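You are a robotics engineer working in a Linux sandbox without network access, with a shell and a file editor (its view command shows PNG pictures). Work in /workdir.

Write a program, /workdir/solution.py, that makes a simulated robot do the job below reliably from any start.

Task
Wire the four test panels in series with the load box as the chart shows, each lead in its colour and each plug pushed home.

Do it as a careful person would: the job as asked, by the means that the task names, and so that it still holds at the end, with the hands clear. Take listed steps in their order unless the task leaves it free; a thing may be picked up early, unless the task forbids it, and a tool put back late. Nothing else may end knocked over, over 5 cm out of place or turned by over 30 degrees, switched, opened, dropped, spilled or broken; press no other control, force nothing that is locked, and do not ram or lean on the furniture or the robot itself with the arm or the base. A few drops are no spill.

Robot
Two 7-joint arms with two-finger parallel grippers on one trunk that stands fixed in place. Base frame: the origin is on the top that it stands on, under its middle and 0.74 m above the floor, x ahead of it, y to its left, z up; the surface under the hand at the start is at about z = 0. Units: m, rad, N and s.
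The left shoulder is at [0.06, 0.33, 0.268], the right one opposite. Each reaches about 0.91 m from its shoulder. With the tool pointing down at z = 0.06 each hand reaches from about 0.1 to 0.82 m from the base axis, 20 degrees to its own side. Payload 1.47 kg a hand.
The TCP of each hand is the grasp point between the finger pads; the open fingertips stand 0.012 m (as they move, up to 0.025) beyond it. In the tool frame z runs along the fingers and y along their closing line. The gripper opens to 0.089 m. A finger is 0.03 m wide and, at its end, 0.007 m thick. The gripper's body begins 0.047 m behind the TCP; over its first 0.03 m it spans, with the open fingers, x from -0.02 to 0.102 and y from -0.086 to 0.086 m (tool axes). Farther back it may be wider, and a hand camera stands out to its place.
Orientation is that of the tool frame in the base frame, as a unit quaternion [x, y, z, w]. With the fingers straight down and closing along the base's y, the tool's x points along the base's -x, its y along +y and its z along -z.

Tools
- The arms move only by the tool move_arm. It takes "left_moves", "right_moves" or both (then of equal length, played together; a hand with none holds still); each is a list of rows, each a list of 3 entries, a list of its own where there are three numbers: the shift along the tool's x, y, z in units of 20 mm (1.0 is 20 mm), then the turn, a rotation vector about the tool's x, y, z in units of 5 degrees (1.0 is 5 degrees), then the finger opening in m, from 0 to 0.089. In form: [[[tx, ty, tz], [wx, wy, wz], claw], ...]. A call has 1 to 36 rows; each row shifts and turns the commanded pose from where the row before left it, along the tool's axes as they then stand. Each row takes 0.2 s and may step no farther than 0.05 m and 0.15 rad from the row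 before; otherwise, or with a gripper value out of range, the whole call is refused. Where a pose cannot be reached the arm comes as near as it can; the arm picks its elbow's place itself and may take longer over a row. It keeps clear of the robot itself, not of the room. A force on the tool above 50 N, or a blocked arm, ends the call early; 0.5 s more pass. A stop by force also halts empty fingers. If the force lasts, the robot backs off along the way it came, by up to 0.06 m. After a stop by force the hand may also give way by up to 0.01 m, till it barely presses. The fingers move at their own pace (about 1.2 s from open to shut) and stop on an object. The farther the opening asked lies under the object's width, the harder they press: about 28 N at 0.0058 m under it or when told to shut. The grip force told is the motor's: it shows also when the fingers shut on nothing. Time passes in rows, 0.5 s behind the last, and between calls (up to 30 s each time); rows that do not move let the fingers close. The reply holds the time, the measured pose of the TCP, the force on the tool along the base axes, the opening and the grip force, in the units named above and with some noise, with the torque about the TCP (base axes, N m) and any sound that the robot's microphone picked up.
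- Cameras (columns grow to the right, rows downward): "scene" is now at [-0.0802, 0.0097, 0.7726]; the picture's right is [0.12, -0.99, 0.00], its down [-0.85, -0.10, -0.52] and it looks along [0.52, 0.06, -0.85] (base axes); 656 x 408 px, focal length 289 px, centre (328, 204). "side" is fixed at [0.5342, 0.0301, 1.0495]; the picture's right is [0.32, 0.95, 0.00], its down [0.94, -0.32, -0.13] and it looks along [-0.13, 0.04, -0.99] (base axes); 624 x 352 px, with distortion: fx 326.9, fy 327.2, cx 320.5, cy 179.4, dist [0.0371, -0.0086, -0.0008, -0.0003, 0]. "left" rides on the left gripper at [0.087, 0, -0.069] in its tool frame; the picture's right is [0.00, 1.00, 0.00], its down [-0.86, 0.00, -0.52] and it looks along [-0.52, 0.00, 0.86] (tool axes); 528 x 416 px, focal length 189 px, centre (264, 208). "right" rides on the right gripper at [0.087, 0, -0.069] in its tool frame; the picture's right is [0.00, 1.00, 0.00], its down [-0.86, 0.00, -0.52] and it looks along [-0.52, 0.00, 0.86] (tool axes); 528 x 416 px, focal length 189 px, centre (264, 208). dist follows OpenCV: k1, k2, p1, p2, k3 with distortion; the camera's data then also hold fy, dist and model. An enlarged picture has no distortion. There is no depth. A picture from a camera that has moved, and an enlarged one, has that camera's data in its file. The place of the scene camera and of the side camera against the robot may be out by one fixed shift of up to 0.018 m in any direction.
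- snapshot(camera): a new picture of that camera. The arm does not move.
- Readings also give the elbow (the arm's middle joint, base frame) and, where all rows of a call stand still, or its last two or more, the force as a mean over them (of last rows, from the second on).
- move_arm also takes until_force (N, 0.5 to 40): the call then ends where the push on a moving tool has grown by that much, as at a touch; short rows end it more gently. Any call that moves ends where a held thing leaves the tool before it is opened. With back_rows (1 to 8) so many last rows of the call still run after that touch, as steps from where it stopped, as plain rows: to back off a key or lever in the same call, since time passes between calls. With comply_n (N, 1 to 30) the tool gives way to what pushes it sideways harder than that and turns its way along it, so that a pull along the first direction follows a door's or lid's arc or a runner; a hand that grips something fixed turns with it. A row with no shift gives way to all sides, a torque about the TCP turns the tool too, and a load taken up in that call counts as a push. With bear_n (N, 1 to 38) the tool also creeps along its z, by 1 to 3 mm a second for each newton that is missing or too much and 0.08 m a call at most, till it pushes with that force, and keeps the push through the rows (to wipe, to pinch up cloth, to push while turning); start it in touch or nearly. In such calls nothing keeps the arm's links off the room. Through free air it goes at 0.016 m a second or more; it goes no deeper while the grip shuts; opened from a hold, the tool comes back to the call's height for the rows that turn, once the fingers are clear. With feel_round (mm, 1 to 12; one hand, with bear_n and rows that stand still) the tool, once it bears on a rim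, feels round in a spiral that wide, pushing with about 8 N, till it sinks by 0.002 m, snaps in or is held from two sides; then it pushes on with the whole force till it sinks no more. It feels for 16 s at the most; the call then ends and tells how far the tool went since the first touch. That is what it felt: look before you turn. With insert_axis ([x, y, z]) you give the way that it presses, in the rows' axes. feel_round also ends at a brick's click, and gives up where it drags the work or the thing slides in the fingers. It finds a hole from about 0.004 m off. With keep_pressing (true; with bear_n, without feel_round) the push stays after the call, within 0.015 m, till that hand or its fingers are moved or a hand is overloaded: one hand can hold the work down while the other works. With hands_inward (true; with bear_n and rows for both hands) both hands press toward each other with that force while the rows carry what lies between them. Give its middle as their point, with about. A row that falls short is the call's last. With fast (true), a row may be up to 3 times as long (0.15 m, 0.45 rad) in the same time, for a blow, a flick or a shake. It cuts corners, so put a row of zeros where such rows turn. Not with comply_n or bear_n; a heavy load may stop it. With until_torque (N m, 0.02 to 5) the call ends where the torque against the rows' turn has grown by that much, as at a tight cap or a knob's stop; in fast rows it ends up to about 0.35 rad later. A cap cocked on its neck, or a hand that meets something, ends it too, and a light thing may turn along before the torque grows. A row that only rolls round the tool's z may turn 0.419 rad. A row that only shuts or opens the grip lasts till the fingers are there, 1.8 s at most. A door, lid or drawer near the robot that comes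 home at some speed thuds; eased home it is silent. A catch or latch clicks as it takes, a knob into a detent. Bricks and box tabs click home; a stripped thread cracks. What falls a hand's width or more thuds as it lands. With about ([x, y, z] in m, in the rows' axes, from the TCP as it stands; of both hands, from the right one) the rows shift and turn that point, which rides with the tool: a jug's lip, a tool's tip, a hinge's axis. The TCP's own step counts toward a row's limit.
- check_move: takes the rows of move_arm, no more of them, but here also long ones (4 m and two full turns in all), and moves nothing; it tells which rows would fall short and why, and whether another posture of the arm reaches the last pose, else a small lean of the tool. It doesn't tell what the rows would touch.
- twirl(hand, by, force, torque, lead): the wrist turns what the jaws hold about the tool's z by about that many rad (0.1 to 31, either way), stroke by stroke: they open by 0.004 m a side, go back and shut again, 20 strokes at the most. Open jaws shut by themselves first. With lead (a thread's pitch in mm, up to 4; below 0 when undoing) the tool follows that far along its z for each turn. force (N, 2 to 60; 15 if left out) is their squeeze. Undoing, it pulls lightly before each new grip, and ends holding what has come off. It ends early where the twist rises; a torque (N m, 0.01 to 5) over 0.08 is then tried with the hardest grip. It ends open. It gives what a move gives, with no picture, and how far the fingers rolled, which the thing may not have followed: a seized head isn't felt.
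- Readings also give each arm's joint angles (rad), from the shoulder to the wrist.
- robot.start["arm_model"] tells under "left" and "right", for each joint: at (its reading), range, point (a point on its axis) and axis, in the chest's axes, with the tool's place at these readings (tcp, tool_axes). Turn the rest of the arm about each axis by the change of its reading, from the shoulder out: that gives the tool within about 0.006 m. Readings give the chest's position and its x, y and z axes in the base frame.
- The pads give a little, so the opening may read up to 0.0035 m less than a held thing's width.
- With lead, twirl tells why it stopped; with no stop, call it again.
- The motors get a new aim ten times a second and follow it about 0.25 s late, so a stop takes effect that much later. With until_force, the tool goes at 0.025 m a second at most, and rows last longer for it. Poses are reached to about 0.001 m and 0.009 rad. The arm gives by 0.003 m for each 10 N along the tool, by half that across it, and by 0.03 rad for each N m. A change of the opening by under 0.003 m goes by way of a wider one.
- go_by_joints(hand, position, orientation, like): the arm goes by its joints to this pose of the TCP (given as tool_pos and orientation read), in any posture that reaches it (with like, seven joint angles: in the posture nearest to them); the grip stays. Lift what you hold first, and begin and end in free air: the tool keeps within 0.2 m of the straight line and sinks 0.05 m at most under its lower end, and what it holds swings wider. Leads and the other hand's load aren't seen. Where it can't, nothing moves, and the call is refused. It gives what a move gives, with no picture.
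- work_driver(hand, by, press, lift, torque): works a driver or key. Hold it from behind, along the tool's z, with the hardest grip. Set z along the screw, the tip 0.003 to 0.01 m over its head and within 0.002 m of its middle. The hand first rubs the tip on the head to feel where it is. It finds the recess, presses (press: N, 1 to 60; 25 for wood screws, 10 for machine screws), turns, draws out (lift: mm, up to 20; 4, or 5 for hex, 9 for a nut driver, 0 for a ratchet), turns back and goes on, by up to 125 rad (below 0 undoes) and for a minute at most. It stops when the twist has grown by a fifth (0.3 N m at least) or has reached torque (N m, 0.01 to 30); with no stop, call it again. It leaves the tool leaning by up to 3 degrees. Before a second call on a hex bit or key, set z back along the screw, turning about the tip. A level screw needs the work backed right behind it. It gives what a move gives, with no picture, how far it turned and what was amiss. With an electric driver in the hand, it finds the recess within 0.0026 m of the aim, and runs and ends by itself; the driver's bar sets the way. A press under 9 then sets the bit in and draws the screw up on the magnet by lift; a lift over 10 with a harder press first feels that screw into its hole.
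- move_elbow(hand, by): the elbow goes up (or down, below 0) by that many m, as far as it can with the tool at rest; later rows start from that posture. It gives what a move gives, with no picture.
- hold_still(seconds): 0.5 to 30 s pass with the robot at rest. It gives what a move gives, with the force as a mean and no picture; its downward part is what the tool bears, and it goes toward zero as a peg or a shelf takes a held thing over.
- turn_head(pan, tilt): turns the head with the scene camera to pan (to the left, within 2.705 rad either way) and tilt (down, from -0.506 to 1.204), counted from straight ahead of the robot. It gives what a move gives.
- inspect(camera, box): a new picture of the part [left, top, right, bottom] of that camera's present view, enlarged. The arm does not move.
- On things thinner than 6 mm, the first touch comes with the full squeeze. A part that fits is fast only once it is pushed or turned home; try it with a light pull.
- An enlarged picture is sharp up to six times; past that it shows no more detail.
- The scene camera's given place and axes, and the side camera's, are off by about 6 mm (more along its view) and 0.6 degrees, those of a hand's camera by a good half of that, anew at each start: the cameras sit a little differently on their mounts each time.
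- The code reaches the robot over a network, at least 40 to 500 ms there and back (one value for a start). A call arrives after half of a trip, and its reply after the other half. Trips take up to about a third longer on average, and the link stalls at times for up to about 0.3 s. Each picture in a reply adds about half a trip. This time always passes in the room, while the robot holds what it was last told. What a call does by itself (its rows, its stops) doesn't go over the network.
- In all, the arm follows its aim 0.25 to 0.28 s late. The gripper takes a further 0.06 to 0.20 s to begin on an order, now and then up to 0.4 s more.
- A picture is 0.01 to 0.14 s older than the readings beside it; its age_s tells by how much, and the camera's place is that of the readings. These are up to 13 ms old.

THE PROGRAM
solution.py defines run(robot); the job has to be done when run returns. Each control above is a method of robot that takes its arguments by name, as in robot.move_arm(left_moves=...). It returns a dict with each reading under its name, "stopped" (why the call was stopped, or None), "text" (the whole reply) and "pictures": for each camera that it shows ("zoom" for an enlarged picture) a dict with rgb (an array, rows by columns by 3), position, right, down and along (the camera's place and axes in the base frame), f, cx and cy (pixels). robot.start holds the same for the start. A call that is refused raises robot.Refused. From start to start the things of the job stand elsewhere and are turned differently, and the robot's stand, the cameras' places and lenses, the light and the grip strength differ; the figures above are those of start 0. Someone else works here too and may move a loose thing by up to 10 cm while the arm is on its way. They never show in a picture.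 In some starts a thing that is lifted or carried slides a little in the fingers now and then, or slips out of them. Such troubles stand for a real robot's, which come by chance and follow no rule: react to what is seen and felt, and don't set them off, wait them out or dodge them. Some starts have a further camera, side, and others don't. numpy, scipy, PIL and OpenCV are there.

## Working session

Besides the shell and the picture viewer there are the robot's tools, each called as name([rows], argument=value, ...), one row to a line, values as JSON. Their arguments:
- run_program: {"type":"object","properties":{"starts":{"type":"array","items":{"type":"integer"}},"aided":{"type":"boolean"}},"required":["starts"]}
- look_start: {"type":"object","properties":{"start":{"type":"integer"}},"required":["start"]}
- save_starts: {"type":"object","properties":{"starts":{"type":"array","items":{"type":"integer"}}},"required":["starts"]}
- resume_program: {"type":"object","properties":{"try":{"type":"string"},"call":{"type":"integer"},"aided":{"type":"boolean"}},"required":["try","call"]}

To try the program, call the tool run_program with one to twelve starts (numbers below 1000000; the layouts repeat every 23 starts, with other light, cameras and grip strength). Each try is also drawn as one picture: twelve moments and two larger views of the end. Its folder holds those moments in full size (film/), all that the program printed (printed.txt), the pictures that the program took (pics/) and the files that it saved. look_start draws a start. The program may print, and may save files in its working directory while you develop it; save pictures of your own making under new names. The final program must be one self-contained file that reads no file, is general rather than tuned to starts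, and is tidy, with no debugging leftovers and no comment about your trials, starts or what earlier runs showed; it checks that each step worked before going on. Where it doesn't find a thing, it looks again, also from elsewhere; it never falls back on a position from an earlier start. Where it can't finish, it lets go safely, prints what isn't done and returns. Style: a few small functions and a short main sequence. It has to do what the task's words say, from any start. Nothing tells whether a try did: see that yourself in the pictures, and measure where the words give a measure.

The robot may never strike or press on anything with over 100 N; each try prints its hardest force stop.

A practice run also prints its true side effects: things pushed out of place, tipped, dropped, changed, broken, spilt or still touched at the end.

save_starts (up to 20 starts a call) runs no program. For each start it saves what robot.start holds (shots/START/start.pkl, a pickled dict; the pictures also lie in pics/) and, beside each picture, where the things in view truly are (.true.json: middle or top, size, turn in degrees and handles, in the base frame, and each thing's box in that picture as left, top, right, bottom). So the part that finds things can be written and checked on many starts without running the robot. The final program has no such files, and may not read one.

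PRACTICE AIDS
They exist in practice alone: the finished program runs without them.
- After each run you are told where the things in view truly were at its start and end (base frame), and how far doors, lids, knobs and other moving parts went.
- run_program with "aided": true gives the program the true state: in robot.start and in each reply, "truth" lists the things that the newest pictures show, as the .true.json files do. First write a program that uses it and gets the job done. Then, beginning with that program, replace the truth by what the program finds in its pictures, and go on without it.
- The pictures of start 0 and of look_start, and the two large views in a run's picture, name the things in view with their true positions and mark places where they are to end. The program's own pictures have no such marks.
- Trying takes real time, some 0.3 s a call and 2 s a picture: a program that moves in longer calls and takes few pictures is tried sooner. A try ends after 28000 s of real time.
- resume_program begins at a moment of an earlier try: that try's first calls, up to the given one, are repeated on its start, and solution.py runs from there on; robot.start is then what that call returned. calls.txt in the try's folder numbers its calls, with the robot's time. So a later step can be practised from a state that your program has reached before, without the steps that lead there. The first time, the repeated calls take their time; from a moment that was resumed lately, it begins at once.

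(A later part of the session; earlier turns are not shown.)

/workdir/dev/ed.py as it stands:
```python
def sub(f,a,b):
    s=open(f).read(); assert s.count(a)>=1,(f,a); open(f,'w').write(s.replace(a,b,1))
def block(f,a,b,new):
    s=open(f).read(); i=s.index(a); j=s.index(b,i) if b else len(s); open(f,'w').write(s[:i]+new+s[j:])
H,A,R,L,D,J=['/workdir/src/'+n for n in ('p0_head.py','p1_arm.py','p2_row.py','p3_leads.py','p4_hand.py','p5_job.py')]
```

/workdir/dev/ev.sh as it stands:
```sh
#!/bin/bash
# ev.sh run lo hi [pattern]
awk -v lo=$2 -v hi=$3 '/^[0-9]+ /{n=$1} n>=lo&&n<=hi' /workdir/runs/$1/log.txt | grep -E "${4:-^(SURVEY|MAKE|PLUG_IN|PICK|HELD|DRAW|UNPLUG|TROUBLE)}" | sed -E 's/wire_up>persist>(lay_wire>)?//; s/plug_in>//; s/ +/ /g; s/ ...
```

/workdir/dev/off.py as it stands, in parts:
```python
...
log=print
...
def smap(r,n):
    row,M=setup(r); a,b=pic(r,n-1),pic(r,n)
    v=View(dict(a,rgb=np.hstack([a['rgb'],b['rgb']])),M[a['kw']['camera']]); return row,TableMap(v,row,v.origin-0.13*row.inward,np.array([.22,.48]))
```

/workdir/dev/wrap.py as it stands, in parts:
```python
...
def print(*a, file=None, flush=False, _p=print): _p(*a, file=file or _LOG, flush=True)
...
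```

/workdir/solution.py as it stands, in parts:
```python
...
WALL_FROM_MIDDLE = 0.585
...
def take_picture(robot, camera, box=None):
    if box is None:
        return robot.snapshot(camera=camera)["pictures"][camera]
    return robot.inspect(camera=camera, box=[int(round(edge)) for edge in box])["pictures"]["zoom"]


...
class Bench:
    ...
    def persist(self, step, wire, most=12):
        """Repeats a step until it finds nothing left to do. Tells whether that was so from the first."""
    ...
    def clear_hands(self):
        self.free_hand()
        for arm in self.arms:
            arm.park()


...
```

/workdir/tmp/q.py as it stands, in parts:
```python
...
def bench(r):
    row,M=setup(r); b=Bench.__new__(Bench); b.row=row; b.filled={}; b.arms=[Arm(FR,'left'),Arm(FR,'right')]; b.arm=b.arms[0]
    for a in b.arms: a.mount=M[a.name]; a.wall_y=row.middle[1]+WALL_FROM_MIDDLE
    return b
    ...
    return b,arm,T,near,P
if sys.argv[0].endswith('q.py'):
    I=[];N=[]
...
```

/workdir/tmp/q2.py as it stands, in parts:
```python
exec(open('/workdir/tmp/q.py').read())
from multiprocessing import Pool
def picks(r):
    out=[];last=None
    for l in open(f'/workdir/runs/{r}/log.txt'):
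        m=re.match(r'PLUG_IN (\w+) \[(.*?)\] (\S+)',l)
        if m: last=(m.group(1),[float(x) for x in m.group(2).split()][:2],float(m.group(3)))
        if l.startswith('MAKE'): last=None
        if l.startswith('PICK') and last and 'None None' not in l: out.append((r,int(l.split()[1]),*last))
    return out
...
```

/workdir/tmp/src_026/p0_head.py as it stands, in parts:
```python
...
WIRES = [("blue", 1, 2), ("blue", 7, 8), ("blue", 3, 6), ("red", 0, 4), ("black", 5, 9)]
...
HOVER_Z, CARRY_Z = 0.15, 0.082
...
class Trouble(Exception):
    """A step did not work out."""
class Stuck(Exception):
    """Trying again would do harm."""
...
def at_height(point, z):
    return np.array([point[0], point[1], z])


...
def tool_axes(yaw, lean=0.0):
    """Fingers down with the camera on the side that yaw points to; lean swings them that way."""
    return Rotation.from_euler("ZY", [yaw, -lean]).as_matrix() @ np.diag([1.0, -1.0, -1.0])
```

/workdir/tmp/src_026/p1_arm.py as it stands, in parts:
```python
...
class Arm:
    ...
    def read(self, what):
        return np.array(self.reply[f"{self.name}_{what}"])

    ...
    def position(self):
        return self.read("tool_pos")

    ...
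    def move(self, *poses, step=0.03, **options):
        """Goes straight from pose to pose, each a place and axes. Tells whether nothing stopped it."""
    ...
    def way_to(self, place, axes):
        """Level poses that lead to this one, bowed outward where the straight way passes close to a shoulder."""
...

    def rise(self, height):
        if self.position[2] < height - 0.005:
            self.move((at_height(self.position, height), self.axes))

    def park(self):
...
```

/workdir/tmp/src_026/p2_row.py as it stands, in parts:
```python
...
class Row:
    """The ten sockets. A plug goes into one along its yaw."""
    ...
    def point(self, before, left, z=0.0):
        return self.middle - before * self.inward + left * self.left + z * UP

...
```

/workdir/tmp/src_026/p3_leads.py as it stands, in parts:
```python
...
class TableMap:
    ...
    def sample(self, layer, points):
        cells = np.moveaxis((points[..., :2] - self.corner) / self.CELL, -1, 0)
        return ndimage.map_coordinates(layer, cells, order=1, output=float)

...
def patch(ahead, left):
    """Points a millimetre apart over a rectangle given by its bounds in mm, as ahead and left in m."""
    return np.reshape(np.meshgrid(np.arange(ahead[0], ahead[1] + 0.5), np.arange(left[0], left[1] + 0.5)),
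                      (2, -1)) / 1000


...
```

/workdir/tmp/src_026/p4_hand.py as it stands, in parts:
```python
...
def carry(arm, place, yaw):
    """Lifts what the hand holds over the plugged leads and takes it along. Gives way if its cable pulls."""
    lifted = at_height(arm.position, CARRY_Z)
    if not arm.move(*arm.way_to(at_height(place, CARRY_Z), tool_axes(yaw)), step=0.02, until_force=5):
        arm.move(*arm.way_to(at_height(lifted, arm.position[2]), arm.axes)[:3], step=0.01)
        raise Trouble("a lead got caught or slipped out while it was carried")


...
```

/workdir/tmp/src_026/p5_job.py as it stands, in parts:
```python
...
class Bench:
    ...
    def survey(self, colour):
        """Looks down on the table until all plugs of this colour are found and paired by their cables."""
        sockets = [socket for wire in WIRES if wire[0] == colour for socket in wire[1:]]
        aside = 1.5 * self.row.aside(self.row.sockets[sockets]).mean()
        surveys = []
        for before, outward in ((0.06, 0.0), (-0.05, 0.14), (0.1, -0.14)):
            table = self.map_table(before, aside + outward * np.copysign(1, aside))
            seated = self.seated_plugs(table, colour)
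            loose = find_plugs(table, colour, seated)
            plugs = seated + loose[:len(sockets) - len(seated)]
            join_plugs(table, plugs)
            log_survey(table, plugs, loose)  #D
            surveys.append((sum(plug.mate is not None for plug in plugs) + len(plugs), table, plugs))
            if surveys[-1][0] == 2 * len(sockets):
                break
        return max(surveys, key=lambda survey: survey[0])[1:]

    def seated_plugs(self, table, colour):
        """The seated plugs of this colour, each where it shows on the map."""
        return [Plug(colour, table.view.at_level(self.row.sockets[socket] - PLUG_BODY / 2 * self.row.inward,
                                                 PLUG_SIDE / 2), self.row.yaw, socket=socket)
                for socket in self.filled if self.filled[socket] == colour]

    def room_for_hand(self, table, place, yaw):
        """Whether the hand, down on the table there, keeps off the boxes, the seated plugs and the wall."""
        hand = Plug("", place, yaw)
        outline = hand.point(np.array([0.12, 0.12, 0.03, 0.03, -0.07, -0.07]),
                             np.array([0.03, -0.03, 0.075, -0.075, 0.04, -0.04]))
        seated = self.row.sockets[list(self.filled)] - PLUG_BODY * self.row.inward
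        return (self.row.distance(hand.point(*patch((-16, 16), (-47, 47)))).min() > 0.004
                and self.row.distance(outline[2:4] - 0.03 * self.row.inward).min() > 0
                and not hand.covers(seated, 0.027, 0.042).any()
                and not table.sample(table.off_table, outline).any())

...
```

```bash
cd /workdir && dev/ev.sh 021_start152 205 219 . 170; dev/ev.sh 025_start198 234 246 . 170; grep "let_go" runs/02[0-6]_start*/log.txt | grep "stopped in" | cut -c1-250; cat > tmp/seat.py <<'E'
exec(open('/workdir/tmp/q.py').read().split("if sys.argv")[0])
from multiprocessing import Pool
col={s:w[0] for w in WIRES for s in w[1:]}
def one(r):
    out=[]
    for l in open(f'/workdir/runs/{r}/log.txt'):
        if not l.startswith('SURVEY'): continue
        n=int(l.split()[1]); S=[int(x) for m in re.findall(r'\[(\S+)-(\S+) c(\d+)',l) for x in m[:2] if x.isdigit()]
        if not S: continue
        C={int(x):int(m[2]) for m in re.findall(r'\[(\S+)-(\S+) c(\d+)',l) for x in m[:2] if x.isdigit()}
        row,T=smap(r,n); b=bench(r); b.filled={s:col[s] for s in S}
        for p in b.seated_plugs(T,col[S[0]]):
            pts=p.point(*patch((-13,0),(-4,4)))
            out.append((r,n,p.socket,p.colour,T.sample(T.seen,pts).mean(),T.sample(T.shows[p.colour],pts).mean(),T.sample(np.maximum(T.shows[p.colour],~T.seen),pts).mean(),C[p.socket]))
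    return out
R=[os.path.basename(d) for d in sorted(glob.glob('/workdir/runs/02[356]_start*'))]
with Pool(os.cpu_count()) as P: O=sum(P.map(one,R),[])
pickle.dump(O,open('/workdir/tmp/seat.pkl','wb'))
O.sort(key=lambda o:o[6]); print(len(O))
for o in [o for o in O if o[0]!='026_start216'][:15]: print(o[:4],np.round(o[4:],2))
print()
for o in [o for o in O if o[0]=='026_start216' and o[1]<300 and o[1]>220 and o[2] in (1,2)]: print(o[:4],np.round(o[4:],2))
O.sort(key=lambda o:-o[7])
for o in [o for o in O if o[0]!='026_start216'][:10]: print(o[:4],np.round(o[4:],2))
E
nproc; time python3 tmp/seat.py
```

```text
205 insert_plug>held_pin>held_outline>move R t=464.4 [0.4249, -0.108, 0.082] yaw 0.2 F [0.1, 0.7, 0.2] w 0.0132 ey -0.2871 {'until_force': 5} 
206 insert_plug>held_pin>held_outline>look_at>look inspect {'camera': 'right', 'box': [221, 177, 309, 246]}
HELD 206 pin [33.3 0. 22.3] pitch -4.3 level 21.3 face 19.3
207 insert_plug>move R t=467.0 [0.4259, -0.107, 0.0548] yaw 0.3 F [-0.1, 0.8, 0.1] w 0.0132 ey -0.2779 {'until_force': 5} 
208 insert_plug>settle>move R t=468.0 [0.428, -0.1079, 0.0549] yaw 0.3 F [-0.8, 0.4, -1.0] w 0.0132 ey -0.2775 
209 insert_plug>settle>move R t=469.0 [0.4268, -0.1069, 0.055] yaw -0.2 F [-0.1, 1.0, -0.7] w 0.0132 ey -0.2775 
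210 insert_plug>settle>move R t=470.0 [0.4275, -0.1086, 0.0527] yaw 0.3 F [-0.8, 0.6, -0.3] w 0.0132 ey -0.2775 
211 insert_plug>move R t=472.4 [0.4357, -0.1079, 0.0539] yaw 0.3 F [-1.8, 0.2, 0.2] w 0.0132 ey -0.2765 {'until_force': 4} ['stopped in row 8 (right hand): the force on t
 touch depth 2.5 [2.4885 0.1245 0.4132]
212 insert_plug>push_in>rest R t=475.4 [0.4457, -0.1075, 0.0542] yaw 0.2 F [3.3, 1.5, -2.3] w 0.0132 ey -0.2747 {'bear_n': 15, 'feel_round': 5} ['the right tool went sinc
213 insert_plug>push_in>rest R t=477.7 [0.4488, -0.1076, 0.0536] yaw 0.4 F [-16.6, -1.0, 5.7] w 0.0132 ey -0.2758 {'bear_n': 18} ['heard: snap']
 final depth 14.9 [14.9036 0.1638 -1.0665]
214 let_go>set_claw>rest R t=479.6 [0.4485, -0.1076, 0.0535] yaw 0.4 F [-1.5, 0.9, -0.7] w 0.0247 ey -0.271 
215 let_go>move R t=481.7 [0.4453, -0.1099, 0.0814] yaw 0.2 F [-1.7, -1.5, -2.7] w 0.0251 ey -0.2849 {'until_force': 8} 
216 let_go>rise>move R t=483.2 [0.4466, -0.1094, 0.1537] yaw 0.2 F [0.2, 0.1, 0.2] w 0.0248 ey -0.3062 
217 survey>map_table>swing_camera>swing R t=485.4 [0.3206, -0.0022, 0.4815] yaw 0.0 F [-0.3, 0.1, 0.0] w 0.0248 ey -0.3032 
218 survey>map_table>look inspect {'camera': 'right', 'box': [66, 52, 264, 208]}
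219 survey>map_table>look inspect {'camera': 'right', 'box': [264, 52, 462, 208]}
SURVEY 219 [1-2 c8 L380 m35] [7-8 c16 L380 m30] [3-6 c4 L388 m42] 
234 insert_plug>held_pin>held_outline>move><genexpr> R t=549.5 [0.4244, -0.1075, 0.0813] yaw 0.0 F [0.0, -0.1, 0.0] w 0.0134 ey -0.2886 {'until_force': 5} 
235 insert_plug>held_pin>held_outline>look_at>look inspect {'camera': 'right', 'box': [217, 176, 305, 245]}
HELD 235 pin [35. 0. 21.6] pitch -4.0 level 20.6 face 21.1
236 insert_plug>move><genexpr> R t=552.2 [0.4243, -0.1077, 0.0543] yaw -0.1 F [-0.6, -0.4, 0.3] w 0.0134 ey -0.2829 {'until_force': 5} 
237 insert_plug>settle>move><genexpr> R t=553.2 [0.425, -0.1066, 0.054] yaw -0.1 F [-0.8, 0.6, -0.5] w 0.0134 ey -0.2792 
238 insert_plug>settle>move><genexpr> R t=554.2 [0.4262, -0.1067, 0.0529] yaw -0.2 F [0.5, 0.1, 0.3] w 0.0134 ey -0.278 
239 insert_plug>settle>move><genexpr> R t=555.3 [0.4259, -0.1075, 0.0542] yaw 0.3 F [0.1, 0.6, 0.1] w 0.0134 ey -0.2776 
240 insert_plug>move><genexpr> R t=558.0 [0.4366, -0.1079, 0.0532] yaw 0.1 F [0.1, -0.9, -0.7] w 0.0134 ey -0.2789 {'until_force': 4} ['stopped in row 9 (right hand): the
 touch depth 4.8 [ 4.8085 -0.3555 0.4393]
241 insert_plug>push_in>rest><genexpr> R t=560.4 [0.4465, -0.1079, 0.0533] yaw 0.2 F [-18.7, -3.3, 8.3] w 0.0134 ey -0.2748 {'bear_n': 18} ['heard: snap']
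 final depth 14.5 [14.4769 -0.449 0.1009]
242 let_go>set_claw>rest><genexpr> R t=562.2 [0.4465, -0.1078, 0.0533] yaw 0.2 F [-0.7, -0.1, 0.3] w 0.0248 ey -0.2748 
243 let_go>move><genexpr> R t=564.5 [0.4421, -0.1066, 0.0809] yaw 0.1 F [-1.0, -2.5, -2.1] w 0.0252 ey -0.2834 {'until_force': 8} 
244 let_go>rise>move><genexpr> R t=565.9 [0.4446, -0.1076, 0.1535] yaw 0.2 F [0.4, -0.8, 0.0] w 0.0245 ey -0.3088 
245 survey>map_table>swing_camera>swing R t=568.1 [0.3211, -0.0014, 0.481] yaw 0.0 F [0.2, 0.7, -0.3] w 0.0245 ey -0.3016 
246 survey>map_table>look inspect {'camera': 'right', 'box': [66, 52, 264, 208]}
runs/021_start140/log.txt:224 wire_up>persist>free_hand>lay_down>let_go>rise>move L t=535.6 [0.2214, 0.4024, 0.1019] yaw -5.6 F [0.2, -1.4, 0.2] w 0.0246 ey 0.4825  ['the left forearm leant on something, up to 44 N', 'hardest press of base, trunk or 
2
1942
('023_start162', 210, 8, 'blue') [1.   0.94 0.94 8.  ]
('026_start196', 159, 8, 'blue') [1.   0.94 0.94 8.  ]
('025_start207', 298, 5, 'black') [1.   0.94 0.94 4.  ]
('023_start168', 143, 8, 'blue') [1.   0.95 0.95 9.  ]
('023_start167', 279, 5, 'black') [1.   0.95 0.95 6.  ]
('025_start207', 414, 5, 'black') [ 1.    0.96  0.96 10.  ]
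('025_start209', 259, 5, 'black') [1.   0.96 0.96 3.  ]
('026_start196', 286, 5, 'black') [1.   0.96 0.96 7.  ]
('025_start209', 359, 5, 'black') [1.   0.96 0.96 6.  ]
('023_start164', 131, 7, 'blue') [1.   0.96 0.96 5.  ]
('023_start167', 244, 5, 'black') [1.   0.97 0.97 4.  ]
('025_start209', 282, 5, 'black') [1.   0.97 0.97 6.  ]
('023_start176', 366, 9, 'black') [1.   0.97 0.97 9.  ]
('025_start207', 319, 5, 'black') [1.   0.97 0.97 9.  ]
('025_start191', 285, 5, 'black') [1.   0.97 0.97 8.  ]

('026_start216', 221, 1, 'blue') [  1.   0.   0. 119.]
('026_start216', 221, 2, 'blue') [ 1.  0.  0. 96.]
('026_start216', 225, 1, 'blue') [  1.   0.   0. 128.]
('026_start216', 225, 2, 'blue') [ 1.  0.  0. 99.]
('026_start216', 245, 1, 'blue') [  1.   0.   0. 120.]
('026_start216', 245, 2, 'blue') [ 1.  0.  0. 97.]
('026_start216', 248, 1, 'blue') [  1.   0.   0. 127.]
('026_start216', 248, 2, 'blue') [ 1.  0.  0. 98.]
('026_start216', 274, 1, 'blue') [  1.   0.   0. 119.]
('026_start216', 274, 2, 'blue') [ 1.  0.  0. 82.]
('026_start216', 278, 1, 'blue') [  1.   0.   0. 127.]
('026_start216', 278, 2, 'blue') [ 1.  0.  0. 91.]
('026_start216', 282, 2, 'blue') [ 0.45  0.    0.55 75.  ]
('026_start216', 229, 2, 'blue') [ 0.41  0.    0.59 94.  ]
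('026_start216', 282, 1, 'blue') [  0.37   0.     0.63 123.  ]
('026_start216', 252, 2, 'blue') [ 0.37  0.    0.63 96.  ]
('026_start216', 229, 1, 'blue') [  0.33   0.     0.67 124.  ]
('026_start216', 252, 1, 'blue') [  0.29   0.     0.71 124.  ]
('025_start194', 395, 3, 'blue') [ 1.  1.  1. 63.]
('025_start194', 412, 3, 'blue') [ 1.  1.  1. 63.]
('025_start194', 360, 3, 'blue') [ 1.  1.  1. 62.]
('025_start207', 352, 8, 'blue') [ 1.  1.  1. 48.]
('025_start207', 360, 8, 'blue') [ 1.  1.  1. 48.]
('025_start207', 322, 8, 'blue') [ 1.  1.  1. 48.]
('025_start207', 352, 7, 'blue') [ 1.  1.  1. 48.]
('025_start207', 322, 7, 'blue') [ 1.  1.  1. 48.]
('025_start207', 360, 7, 'blue') [ 1.  1.  1. 48.]
('025_start194', 363, 3, 'blue') [ 1.  1.  1. 37.]
real	1m7.675s
user	1m52.410s
sys	0m3.476s
```

```bash
cd /workdir && cat dev/build.sh; ls dev; sed -n '/^def find_row/,$p' src/p2_row.py; grep MOUNT runs/026_start216/log.txt; python3 - <<'E'
exec(open('/workdir/dev/ed.py').read())
sub(A,'''    def rise(self, height):
        if self.position[2] < height - 0.005:
            self.move((at_height(self.position, height), self.axes))
''','''    def give_way(self):
        """Follows a cable's pull, which comes from the sockets ahead, so that it slackens and drops off."""
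        pull = at_height(self.read("force"), 0) + [1.5, 0, 0]
        self.move((self.position + 0.03 * pull / np.linalg.norm(pull), self.axes), step=0.005, until_force=5)

    def rise(self, height):
        """Goes up to at least this height, until no cable hangs on the fingers."""
        for _ in range(5):
            if self.position[2] < height - 0.005:
                self.move((at_height(self.position, height), self.axes), step=0.015, until_force=5)
            if self.position[2] > height - 0.01 and np.linalg.norm(self.read("force")) < 3:
                return
            self.give_way()
        raise Stuck(f"something holds the {self.name} hand back")
''')
sub(D,'''    lifted = at_height(arm.position, CARRY_Z)
    if not arm.move(*arm.way_to(at_height(place, CARRY_Z), tool_axes(yaw)), step=0.02, until_force=5):
        arm.move(*arm.way_to(at_height(lifted, arm.position[2]), arm.axes)[:3], step=0.01)
        raise Trouble("a lead got caught or slipped out while it was carried")
''','''    width = arm.read("width")
    for _ in range(2):
        if arm.move(*arm.way_to(at_height(place, CARRY_Z), tool_axes(yaw)), step=0.02, until_force=5):
            return
        if arm.read("width") < width / 2:
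            raise Trouble("a lead slipped out while it was carried")
        log('GIVE WAY')  #D
        arm.give_way()
    raise Trouble("a lead got caught while it was carried")
''')
sub(J,'''            seated = self.seated_plugs(table, colour)
            loose''','''            self.note_lost_plugs(table, colour)
            seated = self.seated_plugs(table, colour)
            loose''')
sub(J,'''    def room_for_hand(''','''    def note_lost_plugs(self, table, colour):
        bare = table.seen * (1 - table.shows[colour])
        for plug in self.seated_plugs(table, colour):
            if table.sample(bare, plug.point(*patch((-13, 0), (-4, 4)))).mean() > 0.7:
                print(f"A {colour} plug has come out of its socket.")
                del self.filled[plug.socket]

    def room_for_hand(''')
E
```

```text
#!/bin/bash
cd /workdir
if [ "$1" = final ]; then cat src/p*.py | grep -v '#D$' > solution.py; else cat src/p*.py dev/wrap.py > solution.py; fi
python3 -m py_compile solution.py && wc -l solution.py; date
build.sh
cal.py
chk_open.py
ed.py
elb.py
ends.py
ev.sh
geo.py
held.py
inject.py
kin.py
land.py
lay.py
lib0.py
lib1.py
m2.py
main_collect.py
mont.py
off.py
probe_head.py
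seq.py
sum.py
t1.py
top.py
wrap.py
def find_row(robot, arms):
    for pan, tilt in ((0.0, 0.75), (0.3, 0.9), (-0.3, 0.9)):
        robot.turn_head(pan=pan, tilt=tilt)
        try:
            rough = spot_row(robot)
            return measure_row(arms, rough, picture_row(arms, rough))
        except Trouble as trouble:
            print(f"Looking again: {trouble}.")
            log('TROUBLE', trouble)  #D
    raise Trouble("the sockets were not found")


cal 32 0.0008120359395902055 0 [ 0.4679  0.4679  0.4682  0.4685  0.4684  0.2959  0.1614  0.0272 -0.1075 -0.2424  0.0342  0.0343  0.0342  0.034   0.0338] MOUNT [[0.00353, 0.00012, -0.0027, -0.00204, 0.00513, -0.00066], [0.00055, -0.00136, -0.00381, -0.00965, -0.00106, 0.00258]]
cal 32 0.0008033884197624639 0 [ 0.4679  0.4679  0.4682  0.4685  0.4684  0.2959  0.1614  0.0272 -0.1075 -0.2424  0.0342  0.0343  0.0342  0.034   0.0338] MOUNT [[0.00354, 0.00015, -0.0027, -0.00192, 0.00508, -0.00066], [0.00057, -0.00136, -0.00382, -0.00965, -0.00115, 0.00257]]
```

```bash
cd /workdir && grep -n "wall_y" src/p2_row.py; cat > dev/res.py <<'E'
import sys,ast,numpy as np,subprocess
run,filled=sys.argv[1],[int(x) for x in sys.argv[2].split(',') if x]; budget=int(sys.argv[3]) if len(sys.argv)>3 else 750
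wires=sys.argv[4] if len(sys.argv)>4 else 'WIRES'
subprocess.run(['/workdir/dev/build.sh'])
l=[l for l in open(f'/workdir/runs/{run}/log.txt') if 'MOUNT' in l][-1]; m=ast.literal_eval(l.split('MOUNT')[1])
d=np.array(l.split('[')[1].split(']')[0].split(),float).reshape(3,5).T
open('/workdir/solution.py','a').write(f'''
BUDGET = {budget}
def wire_up(bench):
    log({l.strip()!r})
    bench.row = Row(np.array({d.tolist()}))
    bench.robot.start["pictures"] = {{a.name: take_picture(bench.robot, a.name) for a in bench.arms}}
    for a, m in zip(bench.arms, {m}): a.mount = np.array(m); a.wall_y = bench.row.middle[1] + WALL_FROM_MIDDLE
    for s in {filled}: bench.filled[s] = [w[0] for w in WIRES if s in w[1:]][0]; bench.home[s] = True
    bench.clear_hands()
    for wire in {wires}: bench.persist(bench.lay_wire, wire)
    return []
''')
E
python3 dev/res.py 026_start216 1,2,7,8 200 'WIRES[2:3]'
```

```text
97:        arm.wall_y = row.middle[1] + WALL_FROM_MIDDLE
135:            arm.mount, arm.wall_y = mount, row.middle[1] + WALL_FROM_MIDDLE
1201 solution.py
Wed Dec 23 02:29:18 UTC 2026
```

resume_program(try="026_start216", call=214)

```text
start 216: the program ran to its end; ended at 721 s after 88 calls; force stops 0; side effects: none; picture: runs/028_start216/film.png
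truly, at the start (base frame, m): red lead middle [0.201, 0.22, 0.003]; red plug middle [0.316, 0.28, 0.007], turned -90.0 degrees; red plug middle [0.317, 0.16, 0.007], turned -90.0 degrees; blue lead middle [0.28, 0.036, 0.005]; blue plug middle [0.38, 0.118, 0.007], turned -82.0 degrees; blue plug middle [0.406, -0.003, 0.007], turned -77.0 degrees; blue lead middle [0.268, 0.057, 0.003]; blue plug middle [0.397, 0.052, 0.007], turned -118.0 degrees; blue plug middle [0.339, -0.054, 0.007], turned -124.0 degrees; blue lead middle [0.271, -0.17, 0.003]; blue plug middle [0.381, -0.1, 0.007], turned -84.0 degrees; blue plug middle [0.392, -0.219, 0.007], turned -84.0 degrees; black lead middle [0.341, -0.36, 0.003]; black plug middle [0.472, -0.353, 0.007], turned -114.0 degrees; black plug middle [0.423, -0.463, 0.007], turned -114.0 degrees
truly, at the end (base frame, m): red lead middle [0.229, 0.339, 0.003]; red plug middle [0.345, 0.396, 0.007], turned -82.0 degrees; red plug middle [0.346, 0.307, 0.007], turned -82.0 degrees; blue lead middle [0.347, 0.168, 0.016]; blue plug middle [0.456, 0.239, 0.034], turned -89.0 degrees; blue plug middle [0.455, 0.162, 0.034], turned -89.0 degrees; blue lead middle [0.353, -0.01, 0.014]; blue plug middle [0.456, 0.104, 0.034], turned -90.0 degrees; blue plug middle [0.456, -0.108, 0.034], turned -90.0 degrees; blue lead middle [0.341, -0.208, 0.016]; blue plug middle [0.456, -0.166, 0.034], turned -90.0 degrees; blue plug middle [0.456, -0.243, 0.034], turned -90.0 degrees; black lead middle [0.341, -0.36, 0.003]; black plug middle [0.472, -0.353, 0.007], turned -114.0 degrees; black plug middle [0.423, -0.463, 0.007], turned -114.0 degrees
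```

resume_program(try="026_start216", call=200)

```text
start 216: the program ran to its end; ended at 696 s after 94 calls; force stops 0; side effects: none; picture: runs/029_start216/film.png
truly, at the start (base frame, m): red lead middle [0.201, 0.22, 0.003]; red plug middle [0.316, 0.28, 0.007], turned -90.0 degrees; red plug middle [0.317, 0.16, 0.007], turned -90.0 degrees; blue lead middle [0.28, 0.036, 0.005]; blue plug middle [0.38, 0.118, 0.007], turned -82.0 degrees; blue plug middle [0.406, -0.003, 0.007], turned -77.0 degrees; blue lead middle [0.268, 0.057, 0.003]; blue plug middle [0.397, 0.052, 0.007], turned -118.0 degrees; blue plug middle [0.339, -0.054, 0.007], turned -124.0 degrees; blue lead middle [0.271, -0.17, 0.003]; blue plug middle [0.381, -0.1, 0.007], turned -84.0 degrees; blue plug middle [0.392, -0.219, 0.007], turned -84.0 degrees; black lead middle [0.341, -0.36, 0.003]; black plug middle [0.472, -0.353, 0.007], turned -114.0 degrees; black plug middle [0.423, -0.463, 0.007], turned -114.0 degrees
truly, at the end (base frame, m): red lead middle [0.229, 0.339, 0.003]; red plug middle [0.345, 0.396, 0.007], turned -82.0 degrees; red plug middle [0.346, 0.307, 0.007], turned -82.0 degrees; blue lead middle [0.351, 0.162, 0.016]; blue plug middle [0.456, 0.239, 0.034], turned -89.0 degrees; blue plug middle [0.455, 0.162, 0.034], turned -89.0 degrees; blue lead middle [0.353, -0.008, 0.014]; blue plug middle [0.456, 0.104, 0.034], turned -90.0 degrees; blue plug middle [0.456, -0.108, 0.034], turned -90.0 degrees; blue lead middle [0.341, -0.208, 0.016]; blue plug middle [0.456, -0.166, 0.034], turned -90.0 degrees; blue plug middle [0.456, -0.243, 0.034], turned -90.0 degrees; black lead middle [0.341, -0.36, 0.003]; black plug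 middle [0.472, -0.353, 0.007], turned -114.0 degrees; black plug middle [0.423, -0.463, 0.007], turned -114.0 degrees
```

```bash
cd /workdir && for r in 028 029; do dev/ev.sh ${r}_start216 0 300 '^(SURVEY|MAKE|PLUG_IN|PICK|HELD|DRAW|UNPLUG|TROUBLE|GIVE)|rise|give_way|carry' 150; echo; done
```

```text
5 wire_up>clear_hands>free_hand>rise>move><genexpr> L t=524.0 [0.3224, 0.0943, 0.0983] yaw 66.0 F [3.6, 2.9, -2.0] w 0.0249 ey 0.3215 {'until_force': 
6 wire_up>clear_hands>free_hand>rise>give_way>move><genexpr> L t=526.0 [0.3474, 0.1062, 0.1001] yaw 65.8 F [0.0, 0.0, 0.8] w 0.0253 ey 0.3199 {'until_
7 wire_up>clear_hands>free_hand>rise>move><genexpr> L t=528.8 [0.3483, 0.1077, 0.1498] yaw 65.8 F [0.4, -0.4, 0.0] w 0.0253 ey 0.3403 {'until_force': 
8 wire_up>clear_hands>park>rise>move><genexpr> L t=530.0 [0.3479, 0.1058, 0.1607] yaw 65.8 F [-0.7, 0.1, 0.3] w 0.0253 ey 0.3401 {'until_force': 5} 
SURVEY 13 [1-2 c6 L392 m37] [7-8 c6 L384 m37] [1.40-1.10 c9 L384 m19] 
PLUG_IN blue [0.3234 0.0963] 70 -> 6
PICK 15 score 1.14 (-0.048, 0.0, 0.073) 
TROUBLE a plug did not come free of the cable over it
23 free_hand>lay_down>let_go>rise>move><genexpr> L t=567.3 [0.3045, 0.0415, 0.15] yaw 67.8 F [0.0, 0.5, 0.2] w 0.0245 ey 0.3297 {'until_force': 5} 
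SURVEY 26 [1-2 c7 L392 m37] [7-8 c6 L384 m37] [1.39-1.36 c10 L384 m19] 
PLUG_IN blue [0.3093 0.0586] 69 -> 6
DRAW OUT 10 [ 0.2817 -0.0033] 1.0053388626761255
32 draw_out>put_aside>carry>move><genexpr> L t=593.1 [0.2433, -0.023, 0.0823] yaw -0.2 F [0.1, -0.1, -0.3] w 0.0033 ey 0.2828 {'until_force': 5} 
36 draw_out>put_aside>lay_down>let_go>rise>move><genexpr> L t=604.3 [0.2329, -0.0234, 0.1489] yaw -0.1 F [0.2, 0.7, -0.3] w 0.0251 ey 0.3166 {'until_f
SURVEY 39 [1-2 c6 L392 m37] [7-8 c6 L384 m38] [1.37-1.35 c9 L380 m19] 
PLUG_IN blue [0.4081 0.0631] 20 -> 3
PICK 41 score 1.38 (0.0, 0.0, 0.0) 
45 carry>move><genexpr> L t=629.3 [0.401, 0.1037, 0.0808] yaw 0.3 F [0.3, 0.0, 0.2] w 0.0129 ey 0.2976 {'until_force': 5} 
46 insert_plug>carry>move><genexpr> L t=631.4 [0.4123, 0.1148, 0.0829] yaw -0.1 F [-0.1, 0.1, 0.1] w 0.0129 ey 0.2955 {'until_force': 5} 
HELD 49 pin [35. 0. 22.] pitch -0.3 level 21.9 face 21.0
57 let_go>rise>move><genexpr> L t=652.8 [0.4454, 0.1018, 0.1505] yaw 0.1 F [0.6, -0.7, -0.1] w 0.0245 ey 0.2933 {'until_force': 5} 
SURVEY 60 [1-2 c7 L396 m17] [7-8 c6 L384 m38] [3-1.37 c7 L380 m17] 
PLUG_IN blue [ 0.3284 -0.009] -7 -> 6
PICK 63 score 1.38 (0.0, 0.0, 0.0) 
70 carry>move><genexpr> R t=685.0 [0.3545, -0.1083, 0.0825] yaw -0.3 F [0.2, 0.3, 0.1] w 0.0129 ey -0.3127 {'until_force': 5} 
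71 insert_plug>carry>move><genexpr> R t=688.3 [0.412, -0.095, 0.0833] yaw 0.1 F [0.1, 0.5, -0.2] w 0.0129 ey -0.2855 {'until_force': 5} 
HELD 74 pin [34.6 0. 20.5] pitch 0.3 level 20.7 face 20.6
81 let_go>rise>move><genexpr> R t=708.1 [0.4497, -0.1074, 0.1483] yaw 0.6 F [-0.4, -0.3, -0.2] w 0.0247 ey -0.2948 {'until_force': 5} 
SURVEY 84 [1-2 c6 L392 m37] [7-8 c8 L384 m36] [3-6 c6 L384 m37] 

5 wire_up>clear_hands>park>rise>move><genexpr> L t=486.6 [0.2994, -0.0294, 0.1604] yaw 36.8 F [-0.1, -0.7, 0.0] w 0.0257 ey 0.2915 {'until_force': 5} 
SURVEY 10 [1-2 c5 L388 m39] [7-8 c6 L384 m38] [1.39-1.33 c10 L384 m19] 
PLUG_IN blue [0.3223 0.1333] 81 -> 6
PICK 12 score 1.31 (0.028, 0.0, 0.0) 
18 carry>move><genexpr> L t=519.8 [0.3312, 0.0855, 0.082] yaw 65.0 F [1.9, 2.4, -0.5] w 0.013 ey 0.3082 {'until_force': 5} ['stopped in row 6 (left ha
GIVE WAY
19 carry>give_way>move><genexpr> L t=522.0 [0.3538, 0.1013, 0.0826] yaw 64.9 F [-0.2, 0.2, -0.4] w 0.013 ey 0.3088 {'until_force': 5} 
20 carry>move><genexpr> L t=525.0 [0.3526, 0.0617, 0.0805] yaw 52.1 F [1.0, 3.5, -1.1] w 0.013 ey 0.2933 {'until_force': 5} ['stopped in row 4 (left h
GIVE WAY
21 carry>give_way>move><genexpr> L t=527.1 [0.3683, 0.0866, 0.0814] yaw 52.3 F [-0.9, -0.7, -0.1] w 0.013 ey 0.2979 {'until_force': 5} 
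TROUBLE a lead got caught while it was carried
25 free_hand>lay_down>let_go>rise>move><genexpr> L t=538.3 [0.3643, 0.0759, 0.1484] yaw 52.2 F [0.8, 0.0, 0.2] w 0.0245 ey 0.3192 {'until_force': 5} 
SURVEY 28 [1-2 c11 L400 m33] [7-8 c6 L384 m38] [1.40-1.11 c9 L384 m19] 
PLUG_IN blue [0.3716 0.0868] 50 -> 6
DRAW OUT 10 [0.3277 0.0349] 0.8002046084996003
36 draw_out>put_aside>carry>move><genexpr> L t=566.8 [0.3032, 0.0085, 0.0819] yaw -0.5 F [-0.6, 1.1, -0.8] w 0.0028 ey 0.2789 {'until_force': 5} 
40 draw_out>put_aside>lay_down>let_go>rise>move><genexpr> L t=577.9 [0.2927, 0.0071, 0.1501] yaw -0.2 F [0.9, 0.0, -1.0] w 0.0249 ey 0.3165 {'until_fo
SURVEY 43 [1-2 c8 L396 m28] [7-8 c6 L384 m38] [1.42-1.36 c8 L384 m20] 
PLUG_IN blue [0.4404 0.0935] 8 -> 3
PICK 45 score 1.39 (0.0, 0.0, 0.0) 
50 carry>move><genexpr> L t=603.1 [0.4115, 0.103, 0.0817] yaw 0.1 F [0.8, -0.4, -0.1] w 0.0128 ey 0.2897 {'until_force': 5} 
51 insert_plug>carry>move><genexpr> L t=605.3 [0.4103, 0.1153, 0.0822] yaw 0.1 F [-0.2, 0.3, -0.5] w 0.0128 ey 0.2942 {'until_force': 5} 
HELD 54 pin [37.7 0. 20.2] pitch 0.9 level 20.8 face 23.7
62 let_go>rise>move><genexpr> L t=629.6 [0.4445, 0.1047, 0.1504] yaw -0.4 F [0.2, -0.2, -0.5] w 0.025 ey 0.2955 {'until_force': 5} 
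SURVEY 65 [1-2 c8 L396 m18] [7-8 c6 L384 m38] [3-1.35 c8 L384 m18] extra [1.05]
PLUG_IN blue [0.3689 0.0192] 18 -> 6
PICK 67 score 1.37 (0.0, 0.0, 0.0) 
74 carry>move><genexpr> L t=659.6 [0.3619, -0.1072, 0.0839] yaw 0.1 F [-0.1, 0.1, -0.6] w 0.0129 ey 0.2155 {'until_force': 5} 
75 insert_plug>carry>move><genexpr> L t=662.6 [0.4127, -0.0947, 0.0807] yaw 0.3 F [0.7, -0.3, -0.2] w 0.0129 ey 0.2089 {'until_force': 5} 
HELD 78 pin [36.9 0. 20.7] pitch -0.9 level 20.5 face 22.9
87 let_go>rise>move><genexpr> L t=682.5 [0.4438, -0.1057, 0.152] yaw -0.2 F [-0.1, -0.2, -0.4] w 0.025 ey 0.2154 {'until_force': 5} 
SURVEY 90 [1-2 c8 L396 m35] [7-8 c6 L384 m37] [3-6 c6 L384 m38] 
```

```bash
cd /workdir && dev/build.sh
```

```text
1201 solution.py
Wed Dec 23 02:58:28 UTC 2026
```

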